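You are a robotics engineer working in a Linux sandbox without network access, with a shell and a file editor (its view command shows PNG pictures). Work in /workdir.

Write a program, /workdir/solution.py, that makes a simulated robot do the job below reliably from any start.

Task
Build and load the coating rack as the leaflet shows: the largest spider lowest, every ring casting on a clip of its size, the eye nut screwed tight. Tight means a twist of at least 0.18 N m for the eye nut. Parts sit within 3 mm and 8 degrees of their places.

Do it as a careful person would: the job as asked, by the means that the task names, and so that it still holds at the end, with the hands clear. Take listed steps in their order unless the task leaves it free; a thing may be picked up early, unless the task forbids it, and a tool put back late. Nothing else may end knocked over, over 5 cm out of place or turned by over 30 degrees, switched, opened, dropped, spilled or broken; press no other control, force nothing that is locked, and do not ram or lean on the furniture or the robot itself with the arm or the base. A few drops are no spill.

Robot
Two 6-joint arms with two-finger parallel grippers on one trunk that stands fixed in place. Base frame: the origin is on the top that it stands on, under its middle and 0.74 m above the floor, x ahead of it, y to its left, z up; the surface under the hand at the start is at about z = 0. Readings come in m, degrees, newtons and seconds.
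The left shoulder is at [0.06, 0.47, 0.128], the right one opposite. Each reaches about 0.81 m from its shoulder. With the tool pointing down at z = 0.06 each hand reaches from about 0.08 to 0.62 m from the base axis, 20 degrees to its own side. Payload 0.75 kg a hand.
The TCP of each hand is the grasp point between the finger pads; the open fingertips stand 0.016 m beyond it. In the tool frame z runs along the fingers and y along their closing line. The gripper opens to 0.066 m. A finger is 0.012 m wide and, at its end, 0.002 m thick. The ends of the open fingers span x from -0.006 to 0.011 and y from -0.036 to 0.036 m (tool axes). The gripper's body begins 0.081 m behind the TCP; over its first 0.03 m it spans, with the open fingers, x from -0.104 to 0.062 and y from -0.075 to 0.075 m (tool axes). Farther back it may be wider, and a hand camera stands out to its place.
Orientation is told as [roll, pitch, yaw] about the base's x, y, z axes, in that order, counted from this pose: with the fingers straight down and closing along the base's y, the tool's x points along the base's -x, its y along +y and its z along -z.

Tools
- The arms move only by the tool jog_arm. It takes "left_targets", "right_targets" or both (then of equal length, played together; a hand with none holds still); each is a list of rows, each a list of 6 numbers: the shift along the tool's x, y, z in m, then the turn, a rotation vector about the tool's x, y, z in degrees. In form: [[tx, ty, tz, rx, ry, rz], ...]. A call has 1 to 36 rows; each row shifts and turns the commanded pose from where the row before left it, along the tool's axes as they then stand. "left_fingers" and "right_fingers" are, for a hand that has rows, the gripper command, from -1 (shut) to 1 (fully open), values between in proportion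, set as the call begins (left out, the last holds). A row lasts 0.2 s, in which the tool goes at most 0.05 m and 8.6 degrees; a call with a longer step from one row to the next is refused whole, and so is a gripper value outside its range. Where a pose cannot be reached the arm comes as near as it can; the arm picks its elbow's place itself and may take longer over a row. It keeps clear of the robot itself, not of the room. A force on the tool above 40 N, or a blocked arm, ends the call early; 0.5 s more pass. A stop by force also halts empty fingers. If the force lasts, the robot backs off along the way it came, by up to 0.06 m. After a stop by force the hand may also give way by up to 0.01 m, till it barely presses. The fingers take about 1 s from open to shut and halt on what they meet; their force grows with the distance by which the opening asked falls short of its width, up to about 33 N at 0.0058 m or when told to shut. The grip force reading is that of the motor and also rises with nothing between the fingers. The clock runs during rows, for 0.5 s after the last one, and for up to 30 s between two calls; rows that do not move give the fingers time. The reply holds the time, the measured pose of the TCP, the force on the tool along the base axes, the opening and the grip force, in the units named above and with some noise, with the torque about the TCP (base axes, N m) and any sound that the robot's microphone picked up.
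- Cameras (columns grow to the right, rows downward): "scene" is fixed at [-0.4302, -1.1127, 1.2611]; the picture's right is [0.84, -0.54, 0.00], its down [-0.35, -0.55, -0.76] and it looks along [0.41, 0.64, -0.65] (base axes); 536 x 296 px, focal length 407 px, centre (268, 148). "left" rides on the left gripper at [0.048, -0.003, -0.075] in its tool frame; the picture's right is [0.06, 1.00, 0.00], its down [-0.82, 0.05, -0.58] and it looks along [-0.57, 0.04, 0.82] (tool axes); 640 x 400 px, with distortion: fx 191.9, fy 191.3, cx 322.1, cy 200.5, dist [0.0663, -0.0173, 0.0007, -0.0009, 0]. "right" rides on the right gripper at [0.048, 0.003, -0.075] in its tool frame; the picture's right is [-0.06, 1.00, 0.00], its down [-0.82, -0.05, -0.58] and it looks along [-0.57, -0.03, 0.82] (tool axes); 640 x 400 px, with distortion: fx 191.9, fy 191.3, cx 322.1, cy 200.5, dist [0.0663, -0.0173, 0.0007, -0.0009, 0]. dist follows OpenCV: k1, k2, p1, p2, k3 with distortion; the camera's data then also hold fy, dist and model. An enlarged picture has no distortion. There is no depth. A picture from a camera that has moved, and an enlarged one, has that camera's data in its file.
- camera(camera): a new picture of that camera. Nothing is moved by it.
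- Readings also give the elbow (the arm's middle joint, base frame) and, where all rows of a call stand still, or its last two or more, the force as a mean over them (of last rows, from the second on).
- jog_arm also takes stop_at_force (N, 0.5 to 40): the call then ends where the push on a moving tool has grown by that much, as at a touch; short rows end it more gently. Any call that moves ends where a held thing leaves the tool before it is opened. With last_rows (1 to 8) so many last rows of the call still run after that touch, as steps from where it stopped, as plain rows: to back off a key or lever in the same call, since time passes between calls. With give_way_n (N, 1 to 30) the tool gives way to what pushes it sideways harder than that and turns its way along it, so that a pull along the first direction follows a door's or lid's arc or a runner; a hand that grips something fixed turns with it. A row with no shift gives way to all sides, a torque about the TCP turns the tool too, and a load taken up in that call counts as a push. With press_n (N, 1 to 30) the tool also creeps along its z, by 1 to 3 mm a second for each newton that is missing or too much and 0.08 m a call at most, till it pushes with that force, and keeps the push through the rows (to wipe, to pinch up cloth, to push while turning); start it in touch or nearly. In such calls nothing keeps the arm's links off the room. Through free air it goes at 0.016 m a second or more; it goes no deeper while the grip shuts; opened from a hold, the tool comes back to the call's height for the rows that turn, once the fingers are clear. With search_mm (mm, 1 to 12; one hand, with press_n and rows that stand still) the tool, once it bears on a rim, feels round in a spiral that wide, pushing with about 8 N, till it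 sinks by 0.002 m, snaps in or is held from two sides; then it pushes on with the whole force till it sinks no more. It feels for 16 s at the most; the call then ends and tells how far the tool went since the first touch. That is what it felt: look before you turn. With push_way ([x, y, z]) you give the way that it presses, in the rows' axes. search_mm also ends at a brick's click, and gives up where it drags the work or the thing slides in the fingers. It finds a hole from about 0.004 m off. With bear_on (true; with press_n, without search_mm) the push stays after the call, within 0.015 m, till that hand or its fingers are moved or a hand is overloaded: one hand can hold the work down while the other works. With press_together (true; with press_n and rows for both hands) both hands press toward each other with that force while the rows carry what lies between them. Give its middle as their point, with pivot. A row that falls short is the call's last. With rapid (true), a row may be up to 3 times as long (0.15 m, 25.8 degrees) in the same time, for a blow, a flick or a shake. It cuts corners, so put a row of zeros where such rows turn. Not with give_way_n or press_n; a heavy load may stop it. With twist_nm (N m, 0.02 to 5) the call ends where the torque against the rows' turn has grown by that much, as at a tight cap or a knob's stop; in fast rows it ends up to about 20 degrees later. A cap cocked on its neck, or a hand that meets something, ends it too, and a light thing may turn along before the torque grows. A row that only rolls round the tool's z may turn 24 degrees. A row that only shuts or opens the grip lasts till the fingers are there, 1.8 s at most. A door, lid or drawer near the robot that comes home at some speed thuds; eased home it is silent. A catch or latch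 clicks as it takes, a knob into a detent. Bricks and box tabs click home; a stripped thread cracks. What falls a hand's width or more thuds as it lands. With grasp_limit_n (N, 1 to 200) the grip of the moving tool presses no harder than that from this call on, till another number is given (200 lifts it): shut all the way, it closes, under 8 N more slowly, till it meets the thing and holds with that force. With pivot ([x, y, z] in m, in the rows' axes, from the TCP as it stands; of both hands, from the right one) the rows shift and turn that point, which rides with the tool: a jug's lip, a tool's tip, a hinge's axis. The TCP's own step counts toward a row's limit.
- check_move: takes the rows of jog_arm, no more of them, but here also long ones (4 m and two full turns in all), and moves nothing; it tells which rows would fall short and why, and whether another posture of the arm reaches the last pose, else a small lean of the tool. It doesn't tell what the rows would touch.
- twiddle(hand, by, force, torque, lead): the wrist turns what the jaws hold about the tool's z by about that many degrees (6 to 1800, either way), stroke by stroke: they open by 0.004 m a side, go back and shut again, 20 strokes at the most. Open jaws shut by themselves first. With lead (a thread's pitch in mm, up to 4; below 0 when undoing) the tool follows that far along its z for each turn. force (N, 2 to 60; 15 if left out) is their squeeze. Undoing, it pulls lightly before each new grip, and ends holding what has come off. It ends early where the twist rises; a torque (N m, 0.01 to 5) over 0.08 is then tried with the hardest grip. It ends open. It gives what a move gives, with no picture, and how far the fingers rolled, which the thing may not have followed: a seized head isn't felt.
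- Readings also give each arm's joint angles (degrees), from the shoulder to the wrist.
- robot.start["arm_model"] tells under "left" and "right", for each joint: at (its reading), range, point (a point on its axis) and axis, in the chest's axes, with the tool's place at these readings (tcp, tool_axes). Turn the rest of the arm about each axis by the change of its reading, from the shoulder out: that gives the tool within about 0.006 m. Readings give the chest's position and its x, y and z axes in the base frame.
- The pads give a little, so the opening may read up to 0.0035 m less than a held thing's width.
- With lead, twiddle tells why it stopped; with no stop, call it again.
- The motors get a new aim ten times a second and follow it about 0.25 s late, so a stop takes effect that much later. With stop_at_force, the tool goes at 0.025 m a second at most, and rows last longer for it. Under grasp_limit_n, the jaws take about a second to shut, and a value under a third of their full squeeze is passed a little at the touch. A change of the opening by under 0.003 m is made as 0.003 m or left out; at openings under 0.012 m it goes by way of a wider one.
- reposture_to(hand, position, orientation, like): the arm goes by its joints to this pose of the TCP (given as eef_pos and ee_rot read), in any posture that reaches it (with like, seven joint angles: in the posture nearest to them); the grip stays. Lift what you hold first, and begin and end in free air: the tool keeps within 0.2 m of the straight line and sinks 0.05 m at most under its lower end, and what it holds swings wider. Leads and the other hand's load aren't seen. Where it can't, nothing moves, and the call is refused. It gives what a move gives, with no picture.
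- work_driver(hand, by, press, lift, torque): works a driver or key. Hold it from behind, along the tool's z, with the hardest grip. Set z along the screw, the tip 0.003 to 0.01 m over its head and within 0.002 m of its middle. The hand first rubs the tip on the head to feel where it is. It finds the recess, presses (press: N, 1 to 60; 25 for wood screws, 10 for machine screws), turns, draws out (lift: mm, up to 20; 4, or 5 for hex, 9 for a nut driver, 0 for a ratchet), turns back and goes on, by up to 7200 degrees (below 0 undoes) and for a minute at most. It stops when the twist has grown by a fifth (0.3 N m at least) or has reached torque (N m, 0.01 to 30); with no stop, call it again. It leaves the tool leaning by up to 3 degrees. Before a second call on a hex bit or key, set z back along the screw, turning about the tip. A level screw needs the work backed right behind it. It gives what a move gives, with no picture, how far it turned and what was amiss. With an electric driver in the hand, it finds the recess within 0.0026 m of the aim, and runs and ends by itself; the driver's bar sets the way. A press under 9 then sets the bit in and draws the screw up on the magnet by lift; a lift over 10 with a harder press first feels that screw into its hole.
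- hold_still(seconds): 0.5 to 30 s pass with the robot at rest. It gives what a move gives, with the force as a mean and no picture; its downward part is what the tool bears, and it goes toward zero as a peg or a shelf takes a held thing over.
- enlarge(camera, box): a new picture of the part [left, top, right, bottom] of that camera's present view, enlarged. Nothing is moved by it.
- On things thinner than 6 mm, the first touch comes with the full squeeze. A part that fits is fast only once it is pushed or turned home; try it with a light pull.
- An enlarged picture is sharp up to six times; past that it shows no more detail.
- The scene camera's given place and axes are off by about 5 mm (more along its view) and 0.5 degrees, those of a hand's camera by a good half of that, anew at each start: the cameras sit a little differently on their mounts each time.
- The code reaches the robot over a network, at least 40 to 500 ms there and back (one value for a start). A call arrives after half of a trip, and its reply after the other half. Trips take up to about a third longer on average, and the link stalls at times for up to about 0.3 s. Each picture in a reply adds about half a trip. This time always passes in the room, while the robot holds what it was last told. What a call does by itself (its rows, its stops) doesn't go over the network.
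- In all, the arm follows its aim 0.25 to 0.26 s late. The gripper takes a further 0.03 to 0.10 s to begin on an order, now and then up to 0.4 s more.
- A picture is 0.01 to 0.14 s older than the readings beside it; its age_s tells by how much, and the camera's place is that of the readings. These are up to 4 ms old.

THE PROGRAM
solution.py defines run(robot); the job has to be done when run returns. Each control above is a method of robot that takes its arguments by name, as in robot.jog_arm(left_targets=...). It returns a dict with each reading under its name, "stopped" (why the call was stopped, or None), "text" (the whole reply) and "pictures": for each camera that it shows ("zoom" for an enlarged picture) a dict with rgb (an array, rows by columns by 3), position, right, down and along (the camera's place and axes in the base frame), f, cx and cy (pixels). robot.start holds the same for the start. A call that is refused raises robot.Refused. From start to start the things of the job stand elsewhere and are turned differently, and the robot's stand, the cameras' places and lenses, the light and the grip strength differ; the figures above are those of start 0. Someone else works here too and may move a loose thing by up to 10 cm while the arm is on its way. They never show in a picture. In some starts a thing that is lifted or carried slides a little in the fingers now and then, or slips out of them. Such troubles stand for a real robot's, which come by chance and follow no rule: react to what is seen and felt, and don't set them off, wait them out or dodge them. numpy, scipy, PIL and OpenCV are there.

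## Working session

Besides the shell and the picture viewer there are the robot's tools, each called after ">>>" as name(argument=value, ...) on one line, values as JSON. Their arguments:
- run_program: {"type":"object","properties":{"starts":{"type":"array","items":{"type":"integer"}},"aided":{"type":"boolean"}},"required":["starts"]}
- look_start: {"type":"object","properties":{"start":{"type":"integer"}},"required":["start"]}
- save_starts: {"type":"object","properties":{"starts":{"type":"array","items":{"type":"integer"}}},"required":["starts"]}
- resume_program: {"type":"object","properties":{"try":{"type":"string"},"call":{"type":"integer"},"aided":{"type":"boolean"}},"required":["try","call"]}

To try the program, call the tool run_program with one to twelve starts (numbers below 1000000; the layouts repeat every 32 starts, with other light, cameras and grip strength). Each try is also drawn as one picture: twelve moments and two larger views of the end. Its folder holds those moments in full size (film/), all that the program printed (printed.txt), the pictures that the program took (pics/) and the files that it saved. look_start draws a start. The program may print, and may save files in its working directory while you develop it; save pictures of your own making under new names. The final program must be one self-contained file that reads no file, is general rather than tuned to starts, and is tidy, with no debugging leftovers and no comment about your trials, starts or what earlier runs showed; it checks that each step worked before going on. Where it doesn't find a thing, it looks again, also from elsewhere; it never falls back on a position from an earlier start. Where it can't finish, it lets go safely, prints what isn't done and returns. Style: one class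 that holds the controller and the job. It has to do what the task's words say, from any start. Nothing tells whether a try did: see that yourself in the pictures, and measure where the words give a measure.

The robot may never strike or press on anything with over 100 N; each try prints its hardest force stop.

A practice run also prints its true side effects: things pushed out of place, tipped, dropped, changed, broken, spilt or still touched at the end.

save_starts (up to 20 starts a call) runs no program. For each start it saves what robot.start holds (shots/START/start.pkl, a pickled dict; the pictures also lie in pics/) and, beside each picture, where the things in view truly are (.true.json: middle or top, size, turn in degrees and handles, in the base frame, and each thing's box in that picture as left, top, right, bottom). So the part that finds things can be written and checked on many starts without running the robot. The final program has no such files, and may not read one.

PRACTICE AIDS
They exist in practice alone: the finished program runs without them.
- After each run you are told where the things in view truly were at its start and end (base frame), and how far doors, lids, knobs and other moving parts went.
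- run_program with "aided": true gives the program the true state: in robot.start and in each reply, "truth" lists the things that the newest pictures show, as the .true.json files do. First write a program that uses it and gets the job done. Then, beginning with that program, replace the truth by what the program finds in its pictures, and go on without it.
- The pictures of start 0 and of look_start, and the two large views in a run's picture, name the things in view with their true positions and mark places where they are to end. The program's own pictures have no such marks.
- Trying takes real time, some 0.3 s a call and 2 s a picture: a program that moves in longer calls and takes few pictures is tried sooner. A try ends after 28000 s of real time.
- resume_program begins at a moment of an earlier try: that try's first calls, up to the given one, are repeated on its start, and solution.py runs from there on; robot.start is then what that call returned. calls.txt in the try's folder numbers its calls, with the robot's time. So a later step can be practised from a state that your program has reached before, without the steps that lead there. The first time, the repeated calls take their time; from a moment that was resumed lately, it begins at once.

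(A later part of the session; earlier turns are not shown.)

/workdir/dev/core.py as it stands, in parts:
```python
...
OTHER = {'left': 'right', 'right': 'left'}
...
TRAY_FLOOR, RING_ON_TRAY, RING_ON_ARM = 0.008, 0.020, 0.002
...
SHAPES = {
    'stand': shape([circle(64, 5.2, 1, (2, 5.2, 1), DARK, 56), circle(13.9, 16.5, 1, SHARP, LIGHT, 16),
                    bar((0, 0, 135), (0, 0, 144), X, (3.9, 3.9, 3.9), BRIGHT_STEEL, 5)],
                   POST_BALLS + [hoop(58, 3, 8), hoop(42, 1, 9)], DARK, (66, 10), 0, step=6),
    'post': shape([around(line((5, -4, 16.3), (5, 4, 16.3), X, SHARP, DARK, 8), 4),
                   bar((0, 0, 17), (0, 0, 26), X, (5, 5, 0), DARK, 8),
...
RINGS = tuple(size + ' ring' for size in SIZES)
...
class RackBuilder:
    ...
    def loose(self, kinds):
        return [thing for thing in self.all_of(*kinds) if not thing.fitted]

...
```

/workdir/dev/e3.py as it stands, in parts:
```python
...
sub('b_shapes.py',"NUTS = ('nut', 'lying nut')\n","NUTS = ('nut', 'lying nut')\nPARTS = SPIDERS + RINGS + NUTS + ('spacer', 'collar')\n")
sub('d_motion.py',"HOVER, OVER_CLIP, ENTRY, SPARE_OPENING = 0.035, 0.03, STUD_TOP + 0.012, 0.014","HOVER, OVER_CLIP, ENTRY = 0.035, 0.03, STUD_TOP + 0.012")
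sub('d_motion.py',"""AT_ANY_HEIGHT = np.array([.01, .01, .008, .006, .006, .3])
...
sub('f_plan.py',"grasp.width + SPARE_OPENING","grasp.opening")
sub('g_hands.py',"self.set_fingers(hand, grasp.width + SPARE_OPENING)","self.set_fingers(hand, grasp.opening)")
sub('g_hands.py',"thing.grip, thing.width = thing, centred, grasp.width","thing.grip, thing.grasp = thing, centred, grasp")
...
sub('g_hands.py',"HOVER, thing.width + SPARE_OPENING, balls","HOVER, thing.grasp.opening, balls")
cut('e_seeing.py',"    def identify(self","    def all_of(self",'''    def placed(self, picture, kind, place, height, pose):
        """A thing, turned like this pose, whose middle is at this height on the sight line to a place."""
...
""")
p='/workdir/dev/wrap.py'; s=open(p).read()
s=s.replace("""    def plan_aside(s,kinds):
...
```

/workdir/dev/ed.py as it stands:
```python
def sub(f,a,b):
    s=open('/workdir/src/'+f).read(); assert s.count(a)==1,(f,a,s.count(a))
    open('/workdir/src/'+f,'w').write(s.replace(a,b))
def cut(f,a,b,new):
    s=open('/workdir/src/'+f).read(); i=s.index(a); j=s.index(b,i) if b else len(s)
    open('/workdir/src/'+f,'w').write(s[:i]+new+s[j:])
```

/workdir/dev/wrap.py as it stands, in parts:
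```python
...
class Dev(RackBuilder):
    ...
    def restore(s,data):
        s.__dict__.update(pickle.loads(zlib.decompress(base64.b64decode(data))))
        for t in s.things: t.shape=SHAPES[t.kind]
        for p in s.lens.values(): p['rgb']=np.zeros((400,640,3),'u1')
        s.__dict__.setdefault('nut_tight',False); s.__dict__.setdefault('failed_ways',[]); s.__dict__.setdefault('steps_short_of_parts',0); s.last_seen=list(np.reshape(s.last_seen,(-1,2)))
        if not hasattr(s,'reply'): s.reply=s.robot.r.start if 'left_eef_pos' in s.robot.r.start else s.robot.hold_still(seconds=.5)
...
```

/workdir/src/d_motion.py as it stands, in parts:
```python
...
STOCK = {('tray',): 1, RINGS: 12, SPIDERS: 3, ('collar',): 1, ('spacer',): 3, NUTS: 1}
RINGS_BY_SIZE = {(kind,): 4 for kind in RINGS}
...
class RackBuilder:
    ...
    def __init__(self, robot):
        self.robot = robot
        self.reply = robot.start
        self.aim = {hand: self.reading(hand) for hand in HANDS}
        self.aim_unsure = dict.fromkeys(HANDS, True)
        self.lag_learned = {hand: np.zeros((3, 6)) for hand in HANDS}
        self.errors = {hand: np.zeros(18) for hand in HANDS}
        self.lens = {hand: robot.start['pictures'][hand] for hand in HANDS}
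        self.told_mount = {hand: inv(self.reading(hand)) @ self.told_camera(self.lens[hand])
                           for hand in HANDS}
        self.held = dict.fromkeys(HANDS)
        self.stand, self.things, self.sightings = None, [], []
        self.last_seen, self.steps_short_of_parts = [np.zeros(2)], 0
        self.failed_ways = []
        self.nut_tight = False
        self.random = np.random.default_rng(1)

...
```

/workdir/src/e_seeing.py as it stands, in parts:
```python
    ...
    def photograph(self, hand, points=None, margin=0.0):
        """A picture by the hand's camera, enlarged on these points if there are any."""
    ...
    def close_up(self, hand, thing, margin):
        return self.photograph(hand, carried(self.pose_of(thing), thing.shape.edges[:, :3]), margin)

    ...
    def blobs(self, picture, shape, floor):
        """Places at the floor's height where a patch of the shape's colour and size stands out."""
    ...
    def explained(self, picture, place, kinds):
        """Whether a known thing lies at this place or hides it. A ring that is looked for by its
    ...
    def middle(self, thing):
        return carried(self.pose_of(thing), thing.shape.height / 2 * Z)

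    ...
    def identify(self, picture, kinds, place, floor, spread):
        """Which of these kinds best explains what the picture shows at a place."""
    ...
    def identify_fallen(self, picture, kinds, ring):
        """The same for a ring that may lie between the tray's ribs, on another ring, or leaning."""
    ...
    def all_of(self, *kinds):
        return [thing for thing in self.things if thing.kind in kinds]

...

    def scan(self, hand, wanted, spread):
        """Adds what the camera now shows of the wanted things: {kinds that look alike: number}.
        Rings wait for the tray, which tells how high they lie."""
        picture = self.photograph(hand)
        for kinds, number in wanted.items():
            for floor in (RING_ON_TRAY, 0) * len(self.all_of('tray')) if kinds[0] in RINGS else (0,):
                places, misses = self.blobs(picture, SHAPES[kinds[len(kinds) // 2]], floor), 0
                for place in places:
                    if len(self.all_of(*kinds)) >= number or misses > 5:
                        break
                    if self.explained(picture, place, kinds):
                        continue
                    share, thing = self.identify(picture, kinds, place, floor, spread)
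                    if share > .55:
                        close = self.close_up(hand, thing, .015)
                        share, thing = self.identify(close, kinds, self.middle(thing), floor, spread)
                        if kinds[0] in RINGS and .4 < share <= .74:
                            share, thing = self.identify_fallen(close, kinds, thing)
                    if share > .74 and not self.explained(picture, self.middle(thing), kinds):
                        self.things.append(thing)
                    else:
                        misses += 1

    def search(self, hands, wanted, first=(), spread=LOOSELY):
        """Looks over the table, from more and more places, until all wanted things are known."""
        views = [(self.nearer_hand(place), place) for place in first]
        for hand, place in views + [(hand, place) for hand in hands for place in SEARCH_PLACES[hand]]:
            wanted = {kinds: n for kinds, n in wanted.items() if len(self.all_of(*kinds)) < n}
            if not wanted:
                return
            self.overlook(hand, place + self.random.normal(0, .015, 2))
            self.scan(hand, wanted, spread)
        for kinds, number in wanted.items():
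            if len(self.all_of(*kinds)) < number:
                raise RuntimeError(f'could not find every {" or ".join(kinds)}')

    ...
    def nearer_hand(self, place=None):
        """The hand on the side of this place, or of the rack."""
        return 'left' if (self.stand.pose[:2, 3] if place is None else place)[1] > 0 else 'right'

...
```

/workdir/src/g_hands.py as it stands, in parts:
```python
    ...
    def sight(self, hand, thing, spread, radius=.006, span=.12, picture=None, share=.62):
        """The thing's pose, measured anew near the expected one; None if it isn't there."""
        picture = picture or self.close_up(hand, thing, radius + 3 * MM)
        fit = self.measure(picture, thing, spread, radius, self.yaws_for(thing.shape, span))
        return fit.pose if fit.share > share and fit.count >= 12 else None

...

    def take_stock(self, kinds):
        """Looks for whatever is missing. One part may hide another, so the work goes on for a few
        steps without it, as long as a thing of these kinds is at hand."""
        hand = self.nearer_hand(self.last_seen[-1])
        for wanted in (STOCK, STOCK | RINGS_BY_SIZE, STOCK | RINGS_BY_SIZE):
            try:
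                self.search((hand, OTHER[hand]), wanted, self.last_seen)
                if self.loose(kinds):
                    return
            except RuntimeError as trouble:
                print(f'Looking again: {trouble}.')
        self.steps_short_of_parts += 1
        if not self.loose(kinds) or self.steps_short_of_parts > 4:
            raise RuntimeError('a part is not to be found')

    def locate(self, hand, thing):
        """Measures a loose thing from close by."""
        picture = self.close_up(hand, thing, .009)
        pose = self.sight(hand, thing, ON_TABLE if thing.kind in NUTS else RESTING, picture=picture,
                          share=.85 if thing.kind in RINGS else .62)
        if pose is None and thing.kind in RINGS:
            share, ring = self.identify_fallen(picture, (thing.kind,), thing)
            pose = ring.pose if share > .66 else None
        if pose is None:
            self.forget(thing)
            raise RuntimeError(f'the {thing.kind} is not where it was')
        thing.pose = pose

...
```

View /workdir/view/a.png

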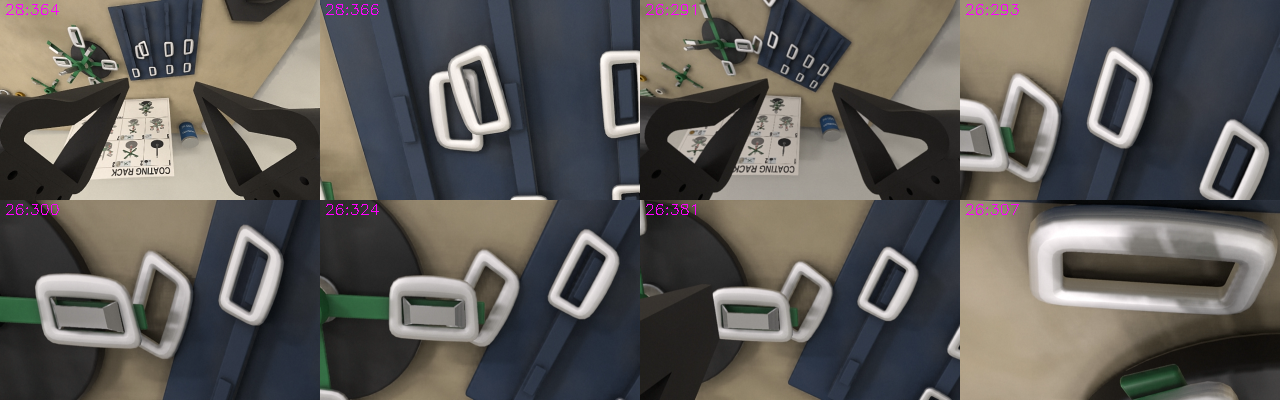

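```bash
cd /workdir/dev; cat > e4.py <<'E'
from ed import *
cut('e_seeing.py',"    def scan(self","    def search(self",'''    def scan(self, hand, wanted, spread):
        """Adds what the camera now shows of the wanted things: {kinds that look alike: number}.
        Rings wait for the tray, which tells how high they lie; fallen ones are tried last."""
        picture, doubtful = self.photograph(hand), []

        def accept(kinds, share, thing):
            if share > .74 and not self.explained(picture, self.middle(thing), kinds):
                self.things.append(thing)
                return True
            return False

        for kinds, number in wanted.items():
            for floor in (RING_ON_TRAY, 0) * len(self.all_of('tray')) if kinds[0] in RINGS else (0,):
                places, misses = self.blobs(picture, SHAPES[kinds[len(kinds) // 2]], floor), 0
                for place in places:
                    if len(self.all_of(*kinds)) >= number or misses > 5:
                        break
                    if self.explained(picture, place, kinds):
                        continue
                    share, thing = self.identify(picture, kinds, place, floor, spread)
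                    if share > .55:
                        close = self.close_up(hand, thing, .015)
                        share, thing = self.identify(close, kinds, self.middle(thing), floor, spread)
                        if kinds[0] in RINGS and .4 < share <= .74:
                            doubtful.append((kinds, close, thing))
                    misses += not accept(kinds, share, thing)
        for kinds, close, ring in doubtful:
            missing = [kind for kind in kinds if len(self.all_of(kind)) < 4]
            if missing:
                accept(kinds, *self.identify_fallen(close, missing, ring))

''')
cut('g_hands.py',"    def take_stock(self","    def locate(self",'''    def take_stock(self, kinds):
        """Looks for what has been lost from sight. As one part may hide another, only the lack of a
        thing of these kinds holds up the work."""
        if not self.last_seen and self.loose(kinds):
            return
        first, self.last_seen = self.last_seen, []
        hand = self.nearer_hand(*first[-1:])
        for wanted in (STOCK, STOCK | RINGS_BY_SIZE, STOCK | RINGS_BY_SIZE):
            try:
                self.search((hand, OTHER[hand]), wanted, first)
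            except RuntimeError as trouble:
                print(f'While looking: {trouble}.')
            if self.loose(kinds):
                return
        raise RuntimeError(f'no further {kinds[0]} is to be found')

''')
sub('d_motion.py',"""        self.last_seen, self.steps_short_of_parts = [np.zeros(2)], 0
        self.failed_ways = []
""","""        self.last_seen, self.failed_ways = [], []
""")
p='/workdir/dev/wrap.py'; s=open(p).read()
s=s.replace("s.__dict__.setdefault('steps_short_of_parts',0); ","")
open(p,'w').write(s)
E
python e4.py; ./build.sh dev/full.py
```

```text
(no output)
```

>>> run_program(starts=[14,17,20,24,25,27,11,13], aided=true)

```text
start 14: the program ran to its end; ended at 1644 s after 874 calls; force stops 0; side effects: none; picture: runs/040_start14/film.png
truly, at the start (base frame, m): spacer middle [0.463, 0.008, 0.008], turned 53.0 degrees; large spider middle [0.269, -0.273, 0.01], turned -38.0 degrees; large ring casting middle [0.211, 0.313, 0.023], turned -8.0 degrees; large ring casting middle [0.202, 0.248, 0.023], turned -8.0 degrees; large ring casting middle [0.193, 0.182, 0.023], turned -8.0 degrees; large ring casting middle [0.184, 0.117, 0.023], turned -8.0 degrees; spacer middle [0.458, -0.439, 0.008], turned 134.0 degrees; medium spider middle [0.252, -0.564, 0.01], turned 167.0 degrees; medium ring casting middle [0.288, 0.302, 0.023], turned -8.0 degrees; medium ring casting middle [0.279, 0.237, 0.023], turned -8.0 degrees; medium ring casting middle [0.27, 0.171, 0.023], turned -8.0 degrees; medium ring casting middle [0.261, 0.106, 0.023], turned -8.0 degrees; spacer middle [0.401, -0.459, 0.008], turned -20.0 degrees; small spider middle [0.445, -0.255, 0.01], turned -45.0 degrees; small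 ring casting middle [0.356, 0.293, 0.023], turned -8.0 degrees; small ring casting middle [0.347, 0.227, 0.023], turned -8.0 degrees
truly, at the end (base frame, m): spacer middle [0.309, -0.042, 0.098], turned 102.0 degrees; large spider middle [0.309, -0.042, 0.044], turned 178.0 degrees; large ring casting middle [0.31, 0.032, 0.039], turned 88.0 degrees; large ring casting middle [0.384, -0.043, 0.039], turned -2.0 degrees; large ring casting middle [0.309, -0.118, 0.039], turned -91.0 degrees; large ring casting middle [0.234, -0.042, 0.039], turned 178.0 degrees; spacer middle [0.309, -0.043, 0.026], turned 17.0 degrees; medium spider middle [0.309, -0.042, 0.08], turned 134.0 degrees; medium ring casting middle [0.353, 0.002, 0.075], turned 43.0 degrees; medium ring casting middle [0.265, -0.086, 0.075], turned -137.0 degrees; medium ring casting middle [0.266, 0.002, 0.075], turned 134.0 degrees; medium ring casting middle [0.353, -0.086, 0.075], turned -46.0 degrees; spacer middle [0.31, -0.042, 0.062], turned 90.0 degrees; small spider middle [0.309, -0.042, 0.116], turned 89.0 degrees; small ring casting middle [0.259, -0.042, 0.111], turned -179.0 degrees; small ring casting middle [0.309, 0.007, 0.111], turned 90.0 degrees
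98 aside:small ring S LS LR LR> LR LR> LR LR S MS MR> MR MR MR MR> MR S SS SR SR SR SR C LN>   # 670 jog_arm STOPPED stopped in row 7 (right hand): the held thing left the tool; the commanded pose is now the measured one []
Trying again: the right arm was stopped on its way.
 [670 put away]
LN> N ||||||14 10 10 21 19 21 27 29 base 0.03
The rack is built and loaded, its eye nut tight.
cpu 121 calls 874

start 17: the program ran to its end; ended at 1559 s after 820 calls; force stops 0; side effects: none; picture: runs/040_start17/film.png
truly, at the start (base frame, m): spacer middle [0.396, -0.203, 0.008], turned -88.0 degrees; large spider middle [0.285, -0.075, 0.01], turned -45.0 degrees; large ring casting middle [0.219, 0.543, 0.023], turned 4.0 degrees; large ring casting middle [0.223, 0.477, 0.023], turned 4.0 degrees; large ring casting middle [0.228, 0.411, 0.023], turned 4.0 degrees; large ring casting middle [0.232, 0.346, 0.023], turned 4.0 degrees; spacer middle [0.481, -0.283, 0.008], turned 175.0 degrees; medium spider middle [0.24, -0.272, 0.01], turned -49.0 degrees; medium ring casting middle [0.297, 0.548, 0.023], turned 4.0 degrees; medium ring casting middle [0.301, 0.482, 0.023], turned 4.0 degrees; medium ring casting middle [0.305, 0.416, 0.023], turned 4.0 degrees; medium ring casting middle [0.31, 0.35, 0.023], turned 4.0 degrees; spacer middle [0.404, -0.365, 0.008], turned -109.0 degrees; small spider middle [0.445, -0.055, 0.01], turned -45.0 degrees; small ring casting middle [0.365, 0.552, 0.023], turned 4.0 degrees; small ring casting middle [0.369, 0.486, 0.023], turned 4.0 degrees
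truly, at the end (base frame, m): spacer middle [0.31, 0.159, 0.062], turned 29.0 degrees; large spider middle [0.311, 0.16, 0.044], turned -1.0 degrees; large ring casting middle [0.311, 0.234, 0.039], turned 88.0 degrees; large ring casting middle [0.236, 0.16, 0.039], turned 178.0 degrees; large ring casting middle [0.311, 0.085, 0.039], turned -91.0 degrees; large ring casting middle [0.385, 0.16, 0.039], turned -2.0 degrees; spacer middle [0.311, 0.16, 0.098], turned 173.0 degrees; medium spider middle [0.311, 0.16, 0.08], turned 42.0 degrees; medium ring casting middle [0.265, 0.117, 0.075], turned -140.0 degrees; medium ring casting middle [0.353, 0.114, 0.075], turned -47.0 degrees; medium ring casting middle [0.356, 0.202, 0.075], turned 43.0 degrees; medium ring casting middle [0.268, 0.205, 0.075], turned 131.0 degrees; spacer middle [0.311, 0.16, 0.026], turned -122.0 degrees; small spider middle [0.311, 0.16, 0.116], turned -4.0 degrees; small ring casting middle [0.313, 0.21, 0.111], turned 86.0 degrees; small ring casting middle [0.261, 0.162, 0.111], turned 176.0 degrees
S LS Trying again: the large spider is not where it was.
 [135 put away]
LS LR LR LR LR S MS> MS MR MR MR MR S SS SR Trying again: the small ring has shifted in the fingers.
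 [485 put away]
SR SR SR SR C LN> N |||||||18 18 17 23 23 26 27 32 base 0.04
The rack is built and loaded, its eye nut tight.
cpu 99 calls 820

start 20: the program ran to its end; ended at 1553 s after 858 calls; force stops 0; side effects: none; picture: runs/040_start20/film.png
truly, at the start (base frame, m): spacer middle [0.399, -0.343, 0.008], turned -92.0 degrees; large spider middle [0.28, -0.23, 0.01], turned -49.0 degrees; large ring casting middle [0.245, 0.395, 0.023], turned 13.0 degrees; large ring casting middle [0.26, 0.331, 0.023], turned 13.0 degrees; large ring casting middle [0.274, 0.266, 0.023], turned 13.0 degrees; large ring casting middle [0.289, 0.202, 0.023], turned 13.0 degrees; spacer middle [0.462, -0.408, 0.008], turned -107.0 degrees; medium spider middle [0.27, -0.395, 0.01], turned -45.0 degrees; medium ring casting middle [0.321, 0.412, 0.023], turned 13.0 degrees; medium ring casting middle [0.336, 0.348, 0.023], turned 13.0 degrees; medium ring casting middle [0.35, 0.283, 0.023], turned 13.0 degrees; medium ring casting middle [0.365, 0.219, 0.023], turned 13.0 degrees; spacer middle [0.459, -0.454, 0.008], turned 178.0 degrees; small spider middle [0.445, -0.205, 0.01], turned -45.0 degrees; small ring casting middle [0.388, 0.427, 0.023], turned 13.0 degrees; small ring casting middle [0.402, 0.362, 0.023], turned 13.0 degrees
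truly, at the end (base frame, m): spacer middle [0.302, 0.018, 0.026], turned -86.0 degrees; large spider middle [0.303, 0.019, 0.044], turned -92.0 degrees; large ring casting middle [0.303, 0.093, 0.039], turned 88.0 degrees; large ring casting middle [0.227, 0.02, 0.039], turned 178.0 degrees; large ring casting middle [0.301, -0.056, 0.039], turned -92.0 degrees; large ring casting middle [0.377, 0.018, 0.039], turned -2.0 degrees; spacer middle [0.303, 0.019, 0.098], turned -79.0 degrees; medium spider middle [0.303, 0.019, 0.08], turned -139.0 degrees; medium ring casting middle [0.348, 0.061, 0.075], turned 40.0 degrees; medium ring casting middle [0.261, 0.065, 0.075], turned 131.0 degrees; medium ring casting middle [0.345, -0.027, 0.075], turned -48.0 degrees; medium ring casting middle [0.257, -0.023, 0.075], turned -139.0 degrees; spacer middle [0.303, 0.018, 0.062], turned -153.0 degrees; small spider middle [0.303, 0.019, 0.116], turned 86.0 degrees; small ring casting middle [0.305, 0.069, 0.111], turned 85.0 degrees; small ring casting middle [0.353, 0.016, 0.111], turned -4.0 degrees
S LS LR LR LR LR> LR S MS MR MR  [362 grip [ 5.   1.1  1.4 -1.2  0.6  0.4]]
MR MR   # 402 jog_arm STOPPED stopped in row 15 (left hand): the held thing left the tool; the commanded pose is now the measured one []
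Trying again: the left arm was stopped on its way.
 [402 put away]
MR>w MR S SS SR SR SR SR C LN> LN> N |||||||20 19 23 23 25 25 27 35 base 0.04
The rack is built and loaded, its eye nut tight.
cpu 90 calls 858

start 24: the program ran to its end; ended at 2060 s after 927 calls; force stops 0; side effects: none; picture: runs/040_start24/film.png
truly, at the start (base frame, m): spacer middle [0.399, -0.392, 0.008], turned -96.0 degrees; large spider middle [0.285, -0.275, 0.01], turned -45.0 degrees; large ring casting middle [0.196, 0.339, 0.023], turned -25.0 degrees; large ring casting middle [0.168, 0.279, 0.023], turned -25.0 degrees; large ring casting middle [0.14, 0.22, 0.023], turned -25.0 degrees; large ring casting middle [0.112, 0.16, 0.023], turned -25.0 degrees; spacer middle [0.496, -0.381, 0.008], turned -72.0 degrees; medium spider middle [0.27, -0.445, 0.01], turned -45.0 degrees; medium ring casting middle [0.266, 0.306, 0.023], turned -25.0 degrees; medium ring casting middle [0.238, 0.246, 0.023], turned -25.0 degrees; medium ring casting middle [0.21, 0.186, 0.023], turned -25.0 degrees; medium ring casting middle [0.182, 0.127, 0.023], turned -25.0 degrees; spacer middle [0.477, -0.551, 0.008], turned -98.0 degrees; small spider middle [0.445, -0.255, 0.01], turned -45.0 degrees; small ring casting middle [0.328, 0.277, 0.023], turned -25.0 degrees; small ring casting middle [0.3, 0.217, 0.023], turned -25.0 degrees
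truly, at the end (base frame, m): spacer middle [0.307, -0.043, 0.026], turned 179.0 degrees; large spider middle [0.307, -0.043, 0.044], turned 88.0 degrees; large ring casting middle [0.233, -0.042, 0.039], turned 178.0 degrees; large ring casting middle [0.383, -0.045, 0.039], turned -3.0 degrees; large ring casting middle [0.306, -0.118, 0.039], turned -93.0 degrees; large ring casting middle [0.309, 0.031, 0.039], turned 88.0 degrees; spacer middle [0.308, -0.043, 0.098], turned 74.0 degrees; medium spider middle [0.308, -0.043, 0.08], turned -137.0 degrees; medium ring casting middle [0.264, 0.001, 0.075], turned 132.0 degrees; medium ring casting middle [0.351, -0.087, 0.075], turned -48.0 degrees; medium ring casting middle [0.352, 0.0, 0.075], turned 43.0 degrees; medium ring casting middle [0.264, -0.086, 0.075], turned -137.0 degrees; spacer middle [0.307, -0.043, 0.062], turned 58.0 degrees; small spider middle [0.307, -0.044, 0.116], turned 86.0 degrees; small ring casting middle [0.257, -0.042, 0.111], turned 175.0 degrees; small ring casting middle [0.309, 0.007, 0.111], turned 87.0 degrees
S LS LR LR LR> LR> LR LR> LR S   # 336 jog_arm STOPPED stopped in row 10 (right hand): the held thing left the tool; the commanded pose is now the measured one []
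Trying again: the right arm was stopped on its way.
 [336 put away]
S MS MR> MR MR> MR Trying again: the medium ring is not where it was.
 [460 put away]
MR MR MR S SS SR SR SR SR C LN> N ||||||16 16 22 22 20 24 29 30 base 0.04
The rack is built and loaded, its eye nut tight.
cpu 123 calls 927

start 25: the program ran to its end; ended at 1561 s after 765 calls; force stops 0; side effects: none; picture: runs/040_start25/film.png
truly, at the start (base frame, m): spacer middle [0.465, -0.27, 0.008], turned -88.0 degrees; large spider middle [0.283, -0.199, 0.01], turned -47.0 degrees; large ring casting middle [0.289, 0.448, 0.023], turned -32.0 degrees; large ring casting middle [0.254, 0.392, 0.023], turned -32.0 degrees; large ring casting middle [0.22, 0.336, 0.023], turned -32.0 degrees; large ring casting middle [0.185, 0.28, 0.023], turned -32.0 degrees; spacer middle [0.555, -0.204, 0.008], turned -156.0 degrees; medium spider middle [0.27, -0.345, 0.01], turned -45.0 degrees; medium ring casting middle [0.355, 0.407, 0.023], turned -32.0 degrees; medium ring casting middle [0.321, 0.351, 0.023], turned -32.0 degrees; medium ring casting middle [0.286, 0.294, 0.023], turned -32.0 degrees; medium ring casting middle [0.251, 0.238, 0.023], turned -32.0 degrees; spacer middle [0.44, -0.394, 0.008], turned 27.0 degrees; small spider middle [0.387, -0.134, 0.01], turned -33.0 degrees; small ring casting middle [0.413, 0.371, 0.023], turned -32.0 degrees; small ring casting middle [0.378, 0.315, 0.023], turned -32.0 degrees
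truly, at the end (base frame, m): spacer middle [0.311, 0.059, 0.062], turned -26.0 degrees; large spider middle [0.31, 0.06, 0.044], turned 179.0 degrees; large ring casting middle [0.311, -0.015, 0.039], turned -91.0 degrees; large ring casting middle [0.386, 0.06, 0.039], turned -2.0 degrees; large ring casting middle [0.31, 0.134, 0.039], turned 88.0 degrees; large ring casting middle [0.235, 0.06, 0.039], turned 179.0 degrees; spacer middle [0.311, 0.06, 0.098], turned -129.0 degrees; medium spider middle [0.311, 0.06, 0.08], turned 134.0 degrees; medium ring casting middle [0.267, 0.103, 0.075], turned 133.0 degrees; medium ring casting middle [0.266, 0.016, 0.075], turned -137.0 degrees; medium ring casting middle [0.355, 0.016, 0.075], turned -46.0 degrees; medium ring casting middle [0.354, 0.104, 0.075], turned 43.0 degrees; spacer middle [0.311, 0.06, 0.026], turned -30.0 degrees; small spider middle [0.311, 0.059, 0.116], turned 86.0 degrees; small ring casting middle [0.308, 0.009, 0.111], turned -94.0 degrees; small ring casting middle [0.26, 0.061, 0.111], turned 175.0 degrees
S LS LR LR LR LR S MS MR MR MR MR S SS SR SR SR SR C N ||||||20 24 23 26 25 29 29 37 base 0.04
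The rack is built and loaded, its eye nut tight.
cpu 49 calls 765

start 27: the program ran to its end; ended at 1695 s after 884 calls; force stops 0; side effects: none; picture: runs/040_start27/film.png
truly, at the start (base frame, m): spacer middle [0.49, -0.573, 0.008], turned 170.0 degrees; large spider middle [0.285, -0.375, 0.01], turned -45.0 degrees; large ring casting middle [0.188, 0.293, 0.023], turned -8.0 degrees; large ring casting middle [0.179, 0.227, 0.023], turned -8.0 degrees; large ring casting middle [0.169, 0.162, 0.023], turned -8.0 degrees; large ring casting middle [0.16, 0.097, 0.023], turned -8.0 degrees; spacer middle [0.395, -0.533, 0.008], turned -90.0 degrees; medium spider middle [0.244, -0.586, 0.01], turned -49.0 degrees; medium ring casting middle [0.265, 0.281, 0.023], turned -8.0 degrees; medium ring casting middle [0.256, 0.216, 0.023], turned -8.0 degrees; medium ring casting middle [0.246, 0.151, 0.023], turned -8.0 degrees; medium ring casting middle [0.237, 0.085, 0.023], turned -8.0 degrees; small spider middle [0.445, -0.355, 0.01], turned -45.0 degrees; small ring casting middle [0.332, 0.272, 0.023], turned -8.0 degrees; small ring casting middle [0.323, 0.206, 0.023], turned -8.0 degrees; small ring casting middle [0.314, 0.141, 0.023], turned -8.0 degrees
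truly, at the end (base frame, m): spacer middle [0.309, -0.14, 0.098], turned -12.0 degrees; large spider middle [0.31, -0.14, 0.044], turned 89.0 degrees; large ring casting middle [0.309, -0.064, 0.039], turned 89.0 degrees; large ring casting middle [0.385, -0.139, 0.039], turned -1.0 degrees; large ring casting middle [0.31, -0.215, 0.039], turned -91.0 degrees; large ring casting middle [0.234, -0.14, 0.039], turned 179.0 degrees; spacer middle [0.31, -0.14, 0.062], turned 123.0 degrees; medium spider middle [0.309, -0.14, 0.08], turned 133.0 degrees; medium ring casting middle [0.353, -0.184, 0.075], turned -46.0 degrees; medium ring casting middle [0.354, -0.096, 0.075], turned 43.0 degrees; medium ring casting middle [0.266, -0.096, 0.075], turned 132.0 degrees; medium ring casting middle [0.265, -0.184, 0.075], turned -137.0 degrees; spacer middle [0.31, -0.14, 0.026], turned 116.0 degrees; small spider middle [0.309, -0.14, 0.116], turned 177.0 degrees; small ring casting middle [0.308, -0.19, 0.111], turned -92.0 degrees; small ring casting middle [0.36, -0.141, 0.111], turned -3.0 degrees
S Trying again: the fingers do not get down round the spacer.
 [110 put away]
S LS LR LR LR> LR LR> LR S MS MR MR> MR  [414 find rack]
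MR> MR MR S SS SR SR> SR SR> SR SR C LN> N ||||||17 16 25 22 22 25 27 32 base 0.04
The rack is built and loaded, its eye nut tight.
cpu 130 calls 884

start 11: the program ran to its end; ended at 1484 s after 811 calls; force stops 0; side effects: none; picture: runs/040_start11/film.png
truly, at the start (base frame, m): spacer middle [0.427, -0.327, 0.008], turned -91.0 degrees; large spider middle [0.285, -0.225, 0.01], turned -45.0 degrees; large ring casting middle [0.255, 0.439, 0.023], turned -10.0 degrees; large ring casting middle [0.243, 0.374, 0.023], turned -10.0 degrees; large ring casting middle [0.232, 0.309, 0.023], turned -10.0 degrees; large ring casting middle [0.221, 0.244, 0.023], turned -10.0 degrees; spacer middle [0.395, -0.383, 0.008], turned -90.0 degrees; medium spider middle [0.27, -0.395, 0.01], turned -45.0 degrees; medium ring casting middle [0.332, 0.426, 0.023], turned -10.0 degrees; medium ring casting middle [0.32, 0.361, 0.023], turned -10.0 degrees; medium ring casting middle [0.309, 0.296, 0.023], turned -10.0 degrees; medium ring casting middle [0.298, 0.231, 0.023], turned -10.0 degrees; spacer middle [0.422, -0.55, 0.008], turned 75.0 degrees; small spider middle [0.445, -0.205, 0.01], turned -45.0 degrees; small ring casting middle [0.399, 0.414, 0.023], turned -10.0 degrees; small ring casting middle [0.387, 0.349, 0.023], turned -10.0 degrees
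truly, at the end (base frame, m): spacer middle [0.306, 0.016, 0.062], turned 118.0 degrees; large spider middle [0.307, 0.016, 0.044], turned -92.0 degrees; large ring casting middle [0.307, 0.092, 0.039], turned 88.0 degrees; large ring casting middle [0.232, 0.017, 0.039], turned 178.0 degrees; large ring casting middle [0.306, -0.059, 0.039], turned -92.0 degrees; large ring casting middle [0.382, 0.016, 0.039], turned -1.0 degrees; spacer middle [0.307, 0.016, 0.098], turned 118.0 degrees; medium spider middle [0.306, 0.016, 0.08], turned 132.0 degrees; medium ring casting middle [0.351, 0.06, 0.075], turned 42.0 degrees; medium ring casting middle [0.349, -0.028, 0.075], turned -48.0 degrees; medium ring casting middle [0.262, -0.027, 0.075], turned -138.0 degrees; medium ring casting middle [0.263, 0.061, 0.075], turned 133.0 degrees; spacer middle [0.307, 0.016, 0.026], turned 126.0 degrees; small spider middle [0.306, 0.016, 0.116], turned 86.0 degrees; small ring casting middle [0.308, 0.066, 0.111], turned 86.0 degrees; small ring casting middle [0.256, 0.018, 0.111], turned 176.0 degrees
S LS LR LR LR LR> LR S MS   # 306 jog_arm STOPPED stopped in row 12 (right hand): the held thing left the tool; the commanded pose is now the measured one []
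Trying again: the right arm was stopped on its way.
 [306 put away]
MS MR MR MR MR S SS SR SR SR SR C LN> N  [636 find rack]
|||||||20 18 22 22 25 24 31 29 base 0.03
The rack is built and loaded, its eye nut tight.
cpu 76 calls 811

start 13: the program ran to its end; ended at 2056 s after 970 calls; force stops 0; side effects: none; picture: runs/040_start13/film.png
truly, at the start (base frame, m): spacer middle [0.438, -0.159, 0.008], turned -161.0 degrees; large spider middle [0.276, -0.374, 0.01], turned -49.0 degrees; large ring casting middle [0.199, 0.3, 0.023], turned -21.0 degrees; large ring casting middle [0.175, 0.239, 0.023], turned -21.0 degrees; large ring casting middle [0.151, 0.178, 0.023], turned -21.0 degrees; large ring casting middle [0.127, 0.116, 0.023], turned -21.0 degrees; spacer middle [0.457, -0.537, 0.008], turned 35.0 degrees; medium spider middle [0.276, -0.572, 0.01], turned -44.0 degrees; medium ring casting middle [0.272, 0.272, 0.023], turned -21.0 degrees; medium ring casting middle [0.247, 0.21, 0.023], turned -21.0 degrees; medium ring casting middle [0.223, 0.149, 0.023], turned -21.0 degrees; medium ring casting middle [0.199, 0.087, 0.023], turned -21.0 degrees; spacer middle [0.462, -0.713, 0.008], turned -23.0 degrees; small spider middle [0.445, -0.355, 0.01], turned -45.0 degrees; small ring casting middle [0.335, 0.247, 0.023], turned -21.0 degrees; small ring casting middle [0.311, 0.185, 0.023], turned -21.0 degrees
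truly, at the end (base frame, m): spacer middle [0.307, -0.144, 0.098], turned 103.0 degrees; large spider middle [0.308, -0.144, 0.044], turned 88.0 degrees; large ring casting middle [0.308, -0.068, 0.039], turned 88.0 degrees; large ring casting middle [0.382, -0.145, 0.039], turned -2.0 degrees; large ring casting middle [0.307, -0.219, 0.039], turned -93.0 degrees; large ring casting middle [0.233, -0.144, 0.039], turned 179.0 degrees; spacer middle [0.308, -0.143, 0.062], turned -97.0 degrees; medium spider middle [0.308, -0.143, 0.08], turned 133.0 degrees; medium ring casting middle [0.264, -0.099, 0.075], turned 133.0 degrees; medium ring casting middle [0.351, -0.187, 0.075], turned -47.0 degrees; medium ring casting middle [0.351, -0.1, 0.075], turned 43.0 degrees; medium ring casting middle [0.264, -0.187, 0.075], turned -136.0 degrees; spacer middle [0.307, -0.143, 0.026], turned 72.0 degrees; small spider middle [0.308, -0.144, 0.116], turned 176.0 degrees; small ring casting middle [0.307, -0.193, 0.111], turned -94.0 degrees; small ring casting middle [0.358, -0.145, 0.111], turned -5.0 degrees
S LS LR LR> LR LR> LR LR S Trying again: the spacer has shifted in the fingers.
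 [324 put away]
S Trying again: the spacer has shifted in the fingers.
 [348 put away]
S MS MR MR MR> MR MR> MR S SS  [577 grip [-0.7  1.1  5.5  0.2  0.1  0. ]]
SR SR> SR  [650 grip [-10.4  -0.7   0.7  -0.5   4.4  -1. ]]
SR> SR Trying again: the small ring is not in the fingers.
 [690 put away]
SR SR C  [767 find rack]
LN> N ||||||13 17 17 19 24 24 27 36 base 0.04
The rack is built and loaded, its eye nut tight.
cpu 127 calls 970
```

```bash
cd /workdir; ls; wc -l src/*.py solution.py; cat dev/build.sh; ls runs | tail -20
```

```text
dev
pics
runs
shots
solution.py
src
start0
view
   185 src/a_geom.py
   217 src/b_shapes.py
   153 src/c_vision.py
   230 src/d_motion.py
   370 src/e_seeing.py
   158 src/f_plan.py
   255 src/g_hands.py
    75 src/h_nut.py
    82 src/i_job.py
     3 src/z_end.py
  1823 solution.py
  3551 total
#!/bin/bash
# build.sh [experiment file [run dir, snapshot name]]
cd /workdir
cat src/[a-z]_*.py > dev/core.py
if [ -z "$1" ]; then cp dev/core.py solution.py; else
cat dev/core.py dev/wrap.py $1 > solution.py
if [ -n "$2" ]; then python3 - "$2" "$3" <<'P'
import pickle,sys,base64
e=[e for e in pickle.load(open(sys.argv[1]+'/log.pkl','rb')) if e['kind']=='snap' and e['name']==sys.argv[2]][-1]
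open('solution.py','a').write('\nSTATE=%r\nSTATE_N=%d\n'%(base64.b64encode(e['data']),e['n'])); print('resume at call',e['n'])
P
fi; fi
python3 -c "import ast;ast.parse(open('/workdir/solution.py').read())"
036_start21
036_start22
036_start9
037_start20
038_start24
038_start25
038_start26
038_start27
039_start26
039_start28
039_start29
039_start30
040_start11
040_start13
040_start14
040_start17
040_start20
040_start24
040_start25
040_start27
```

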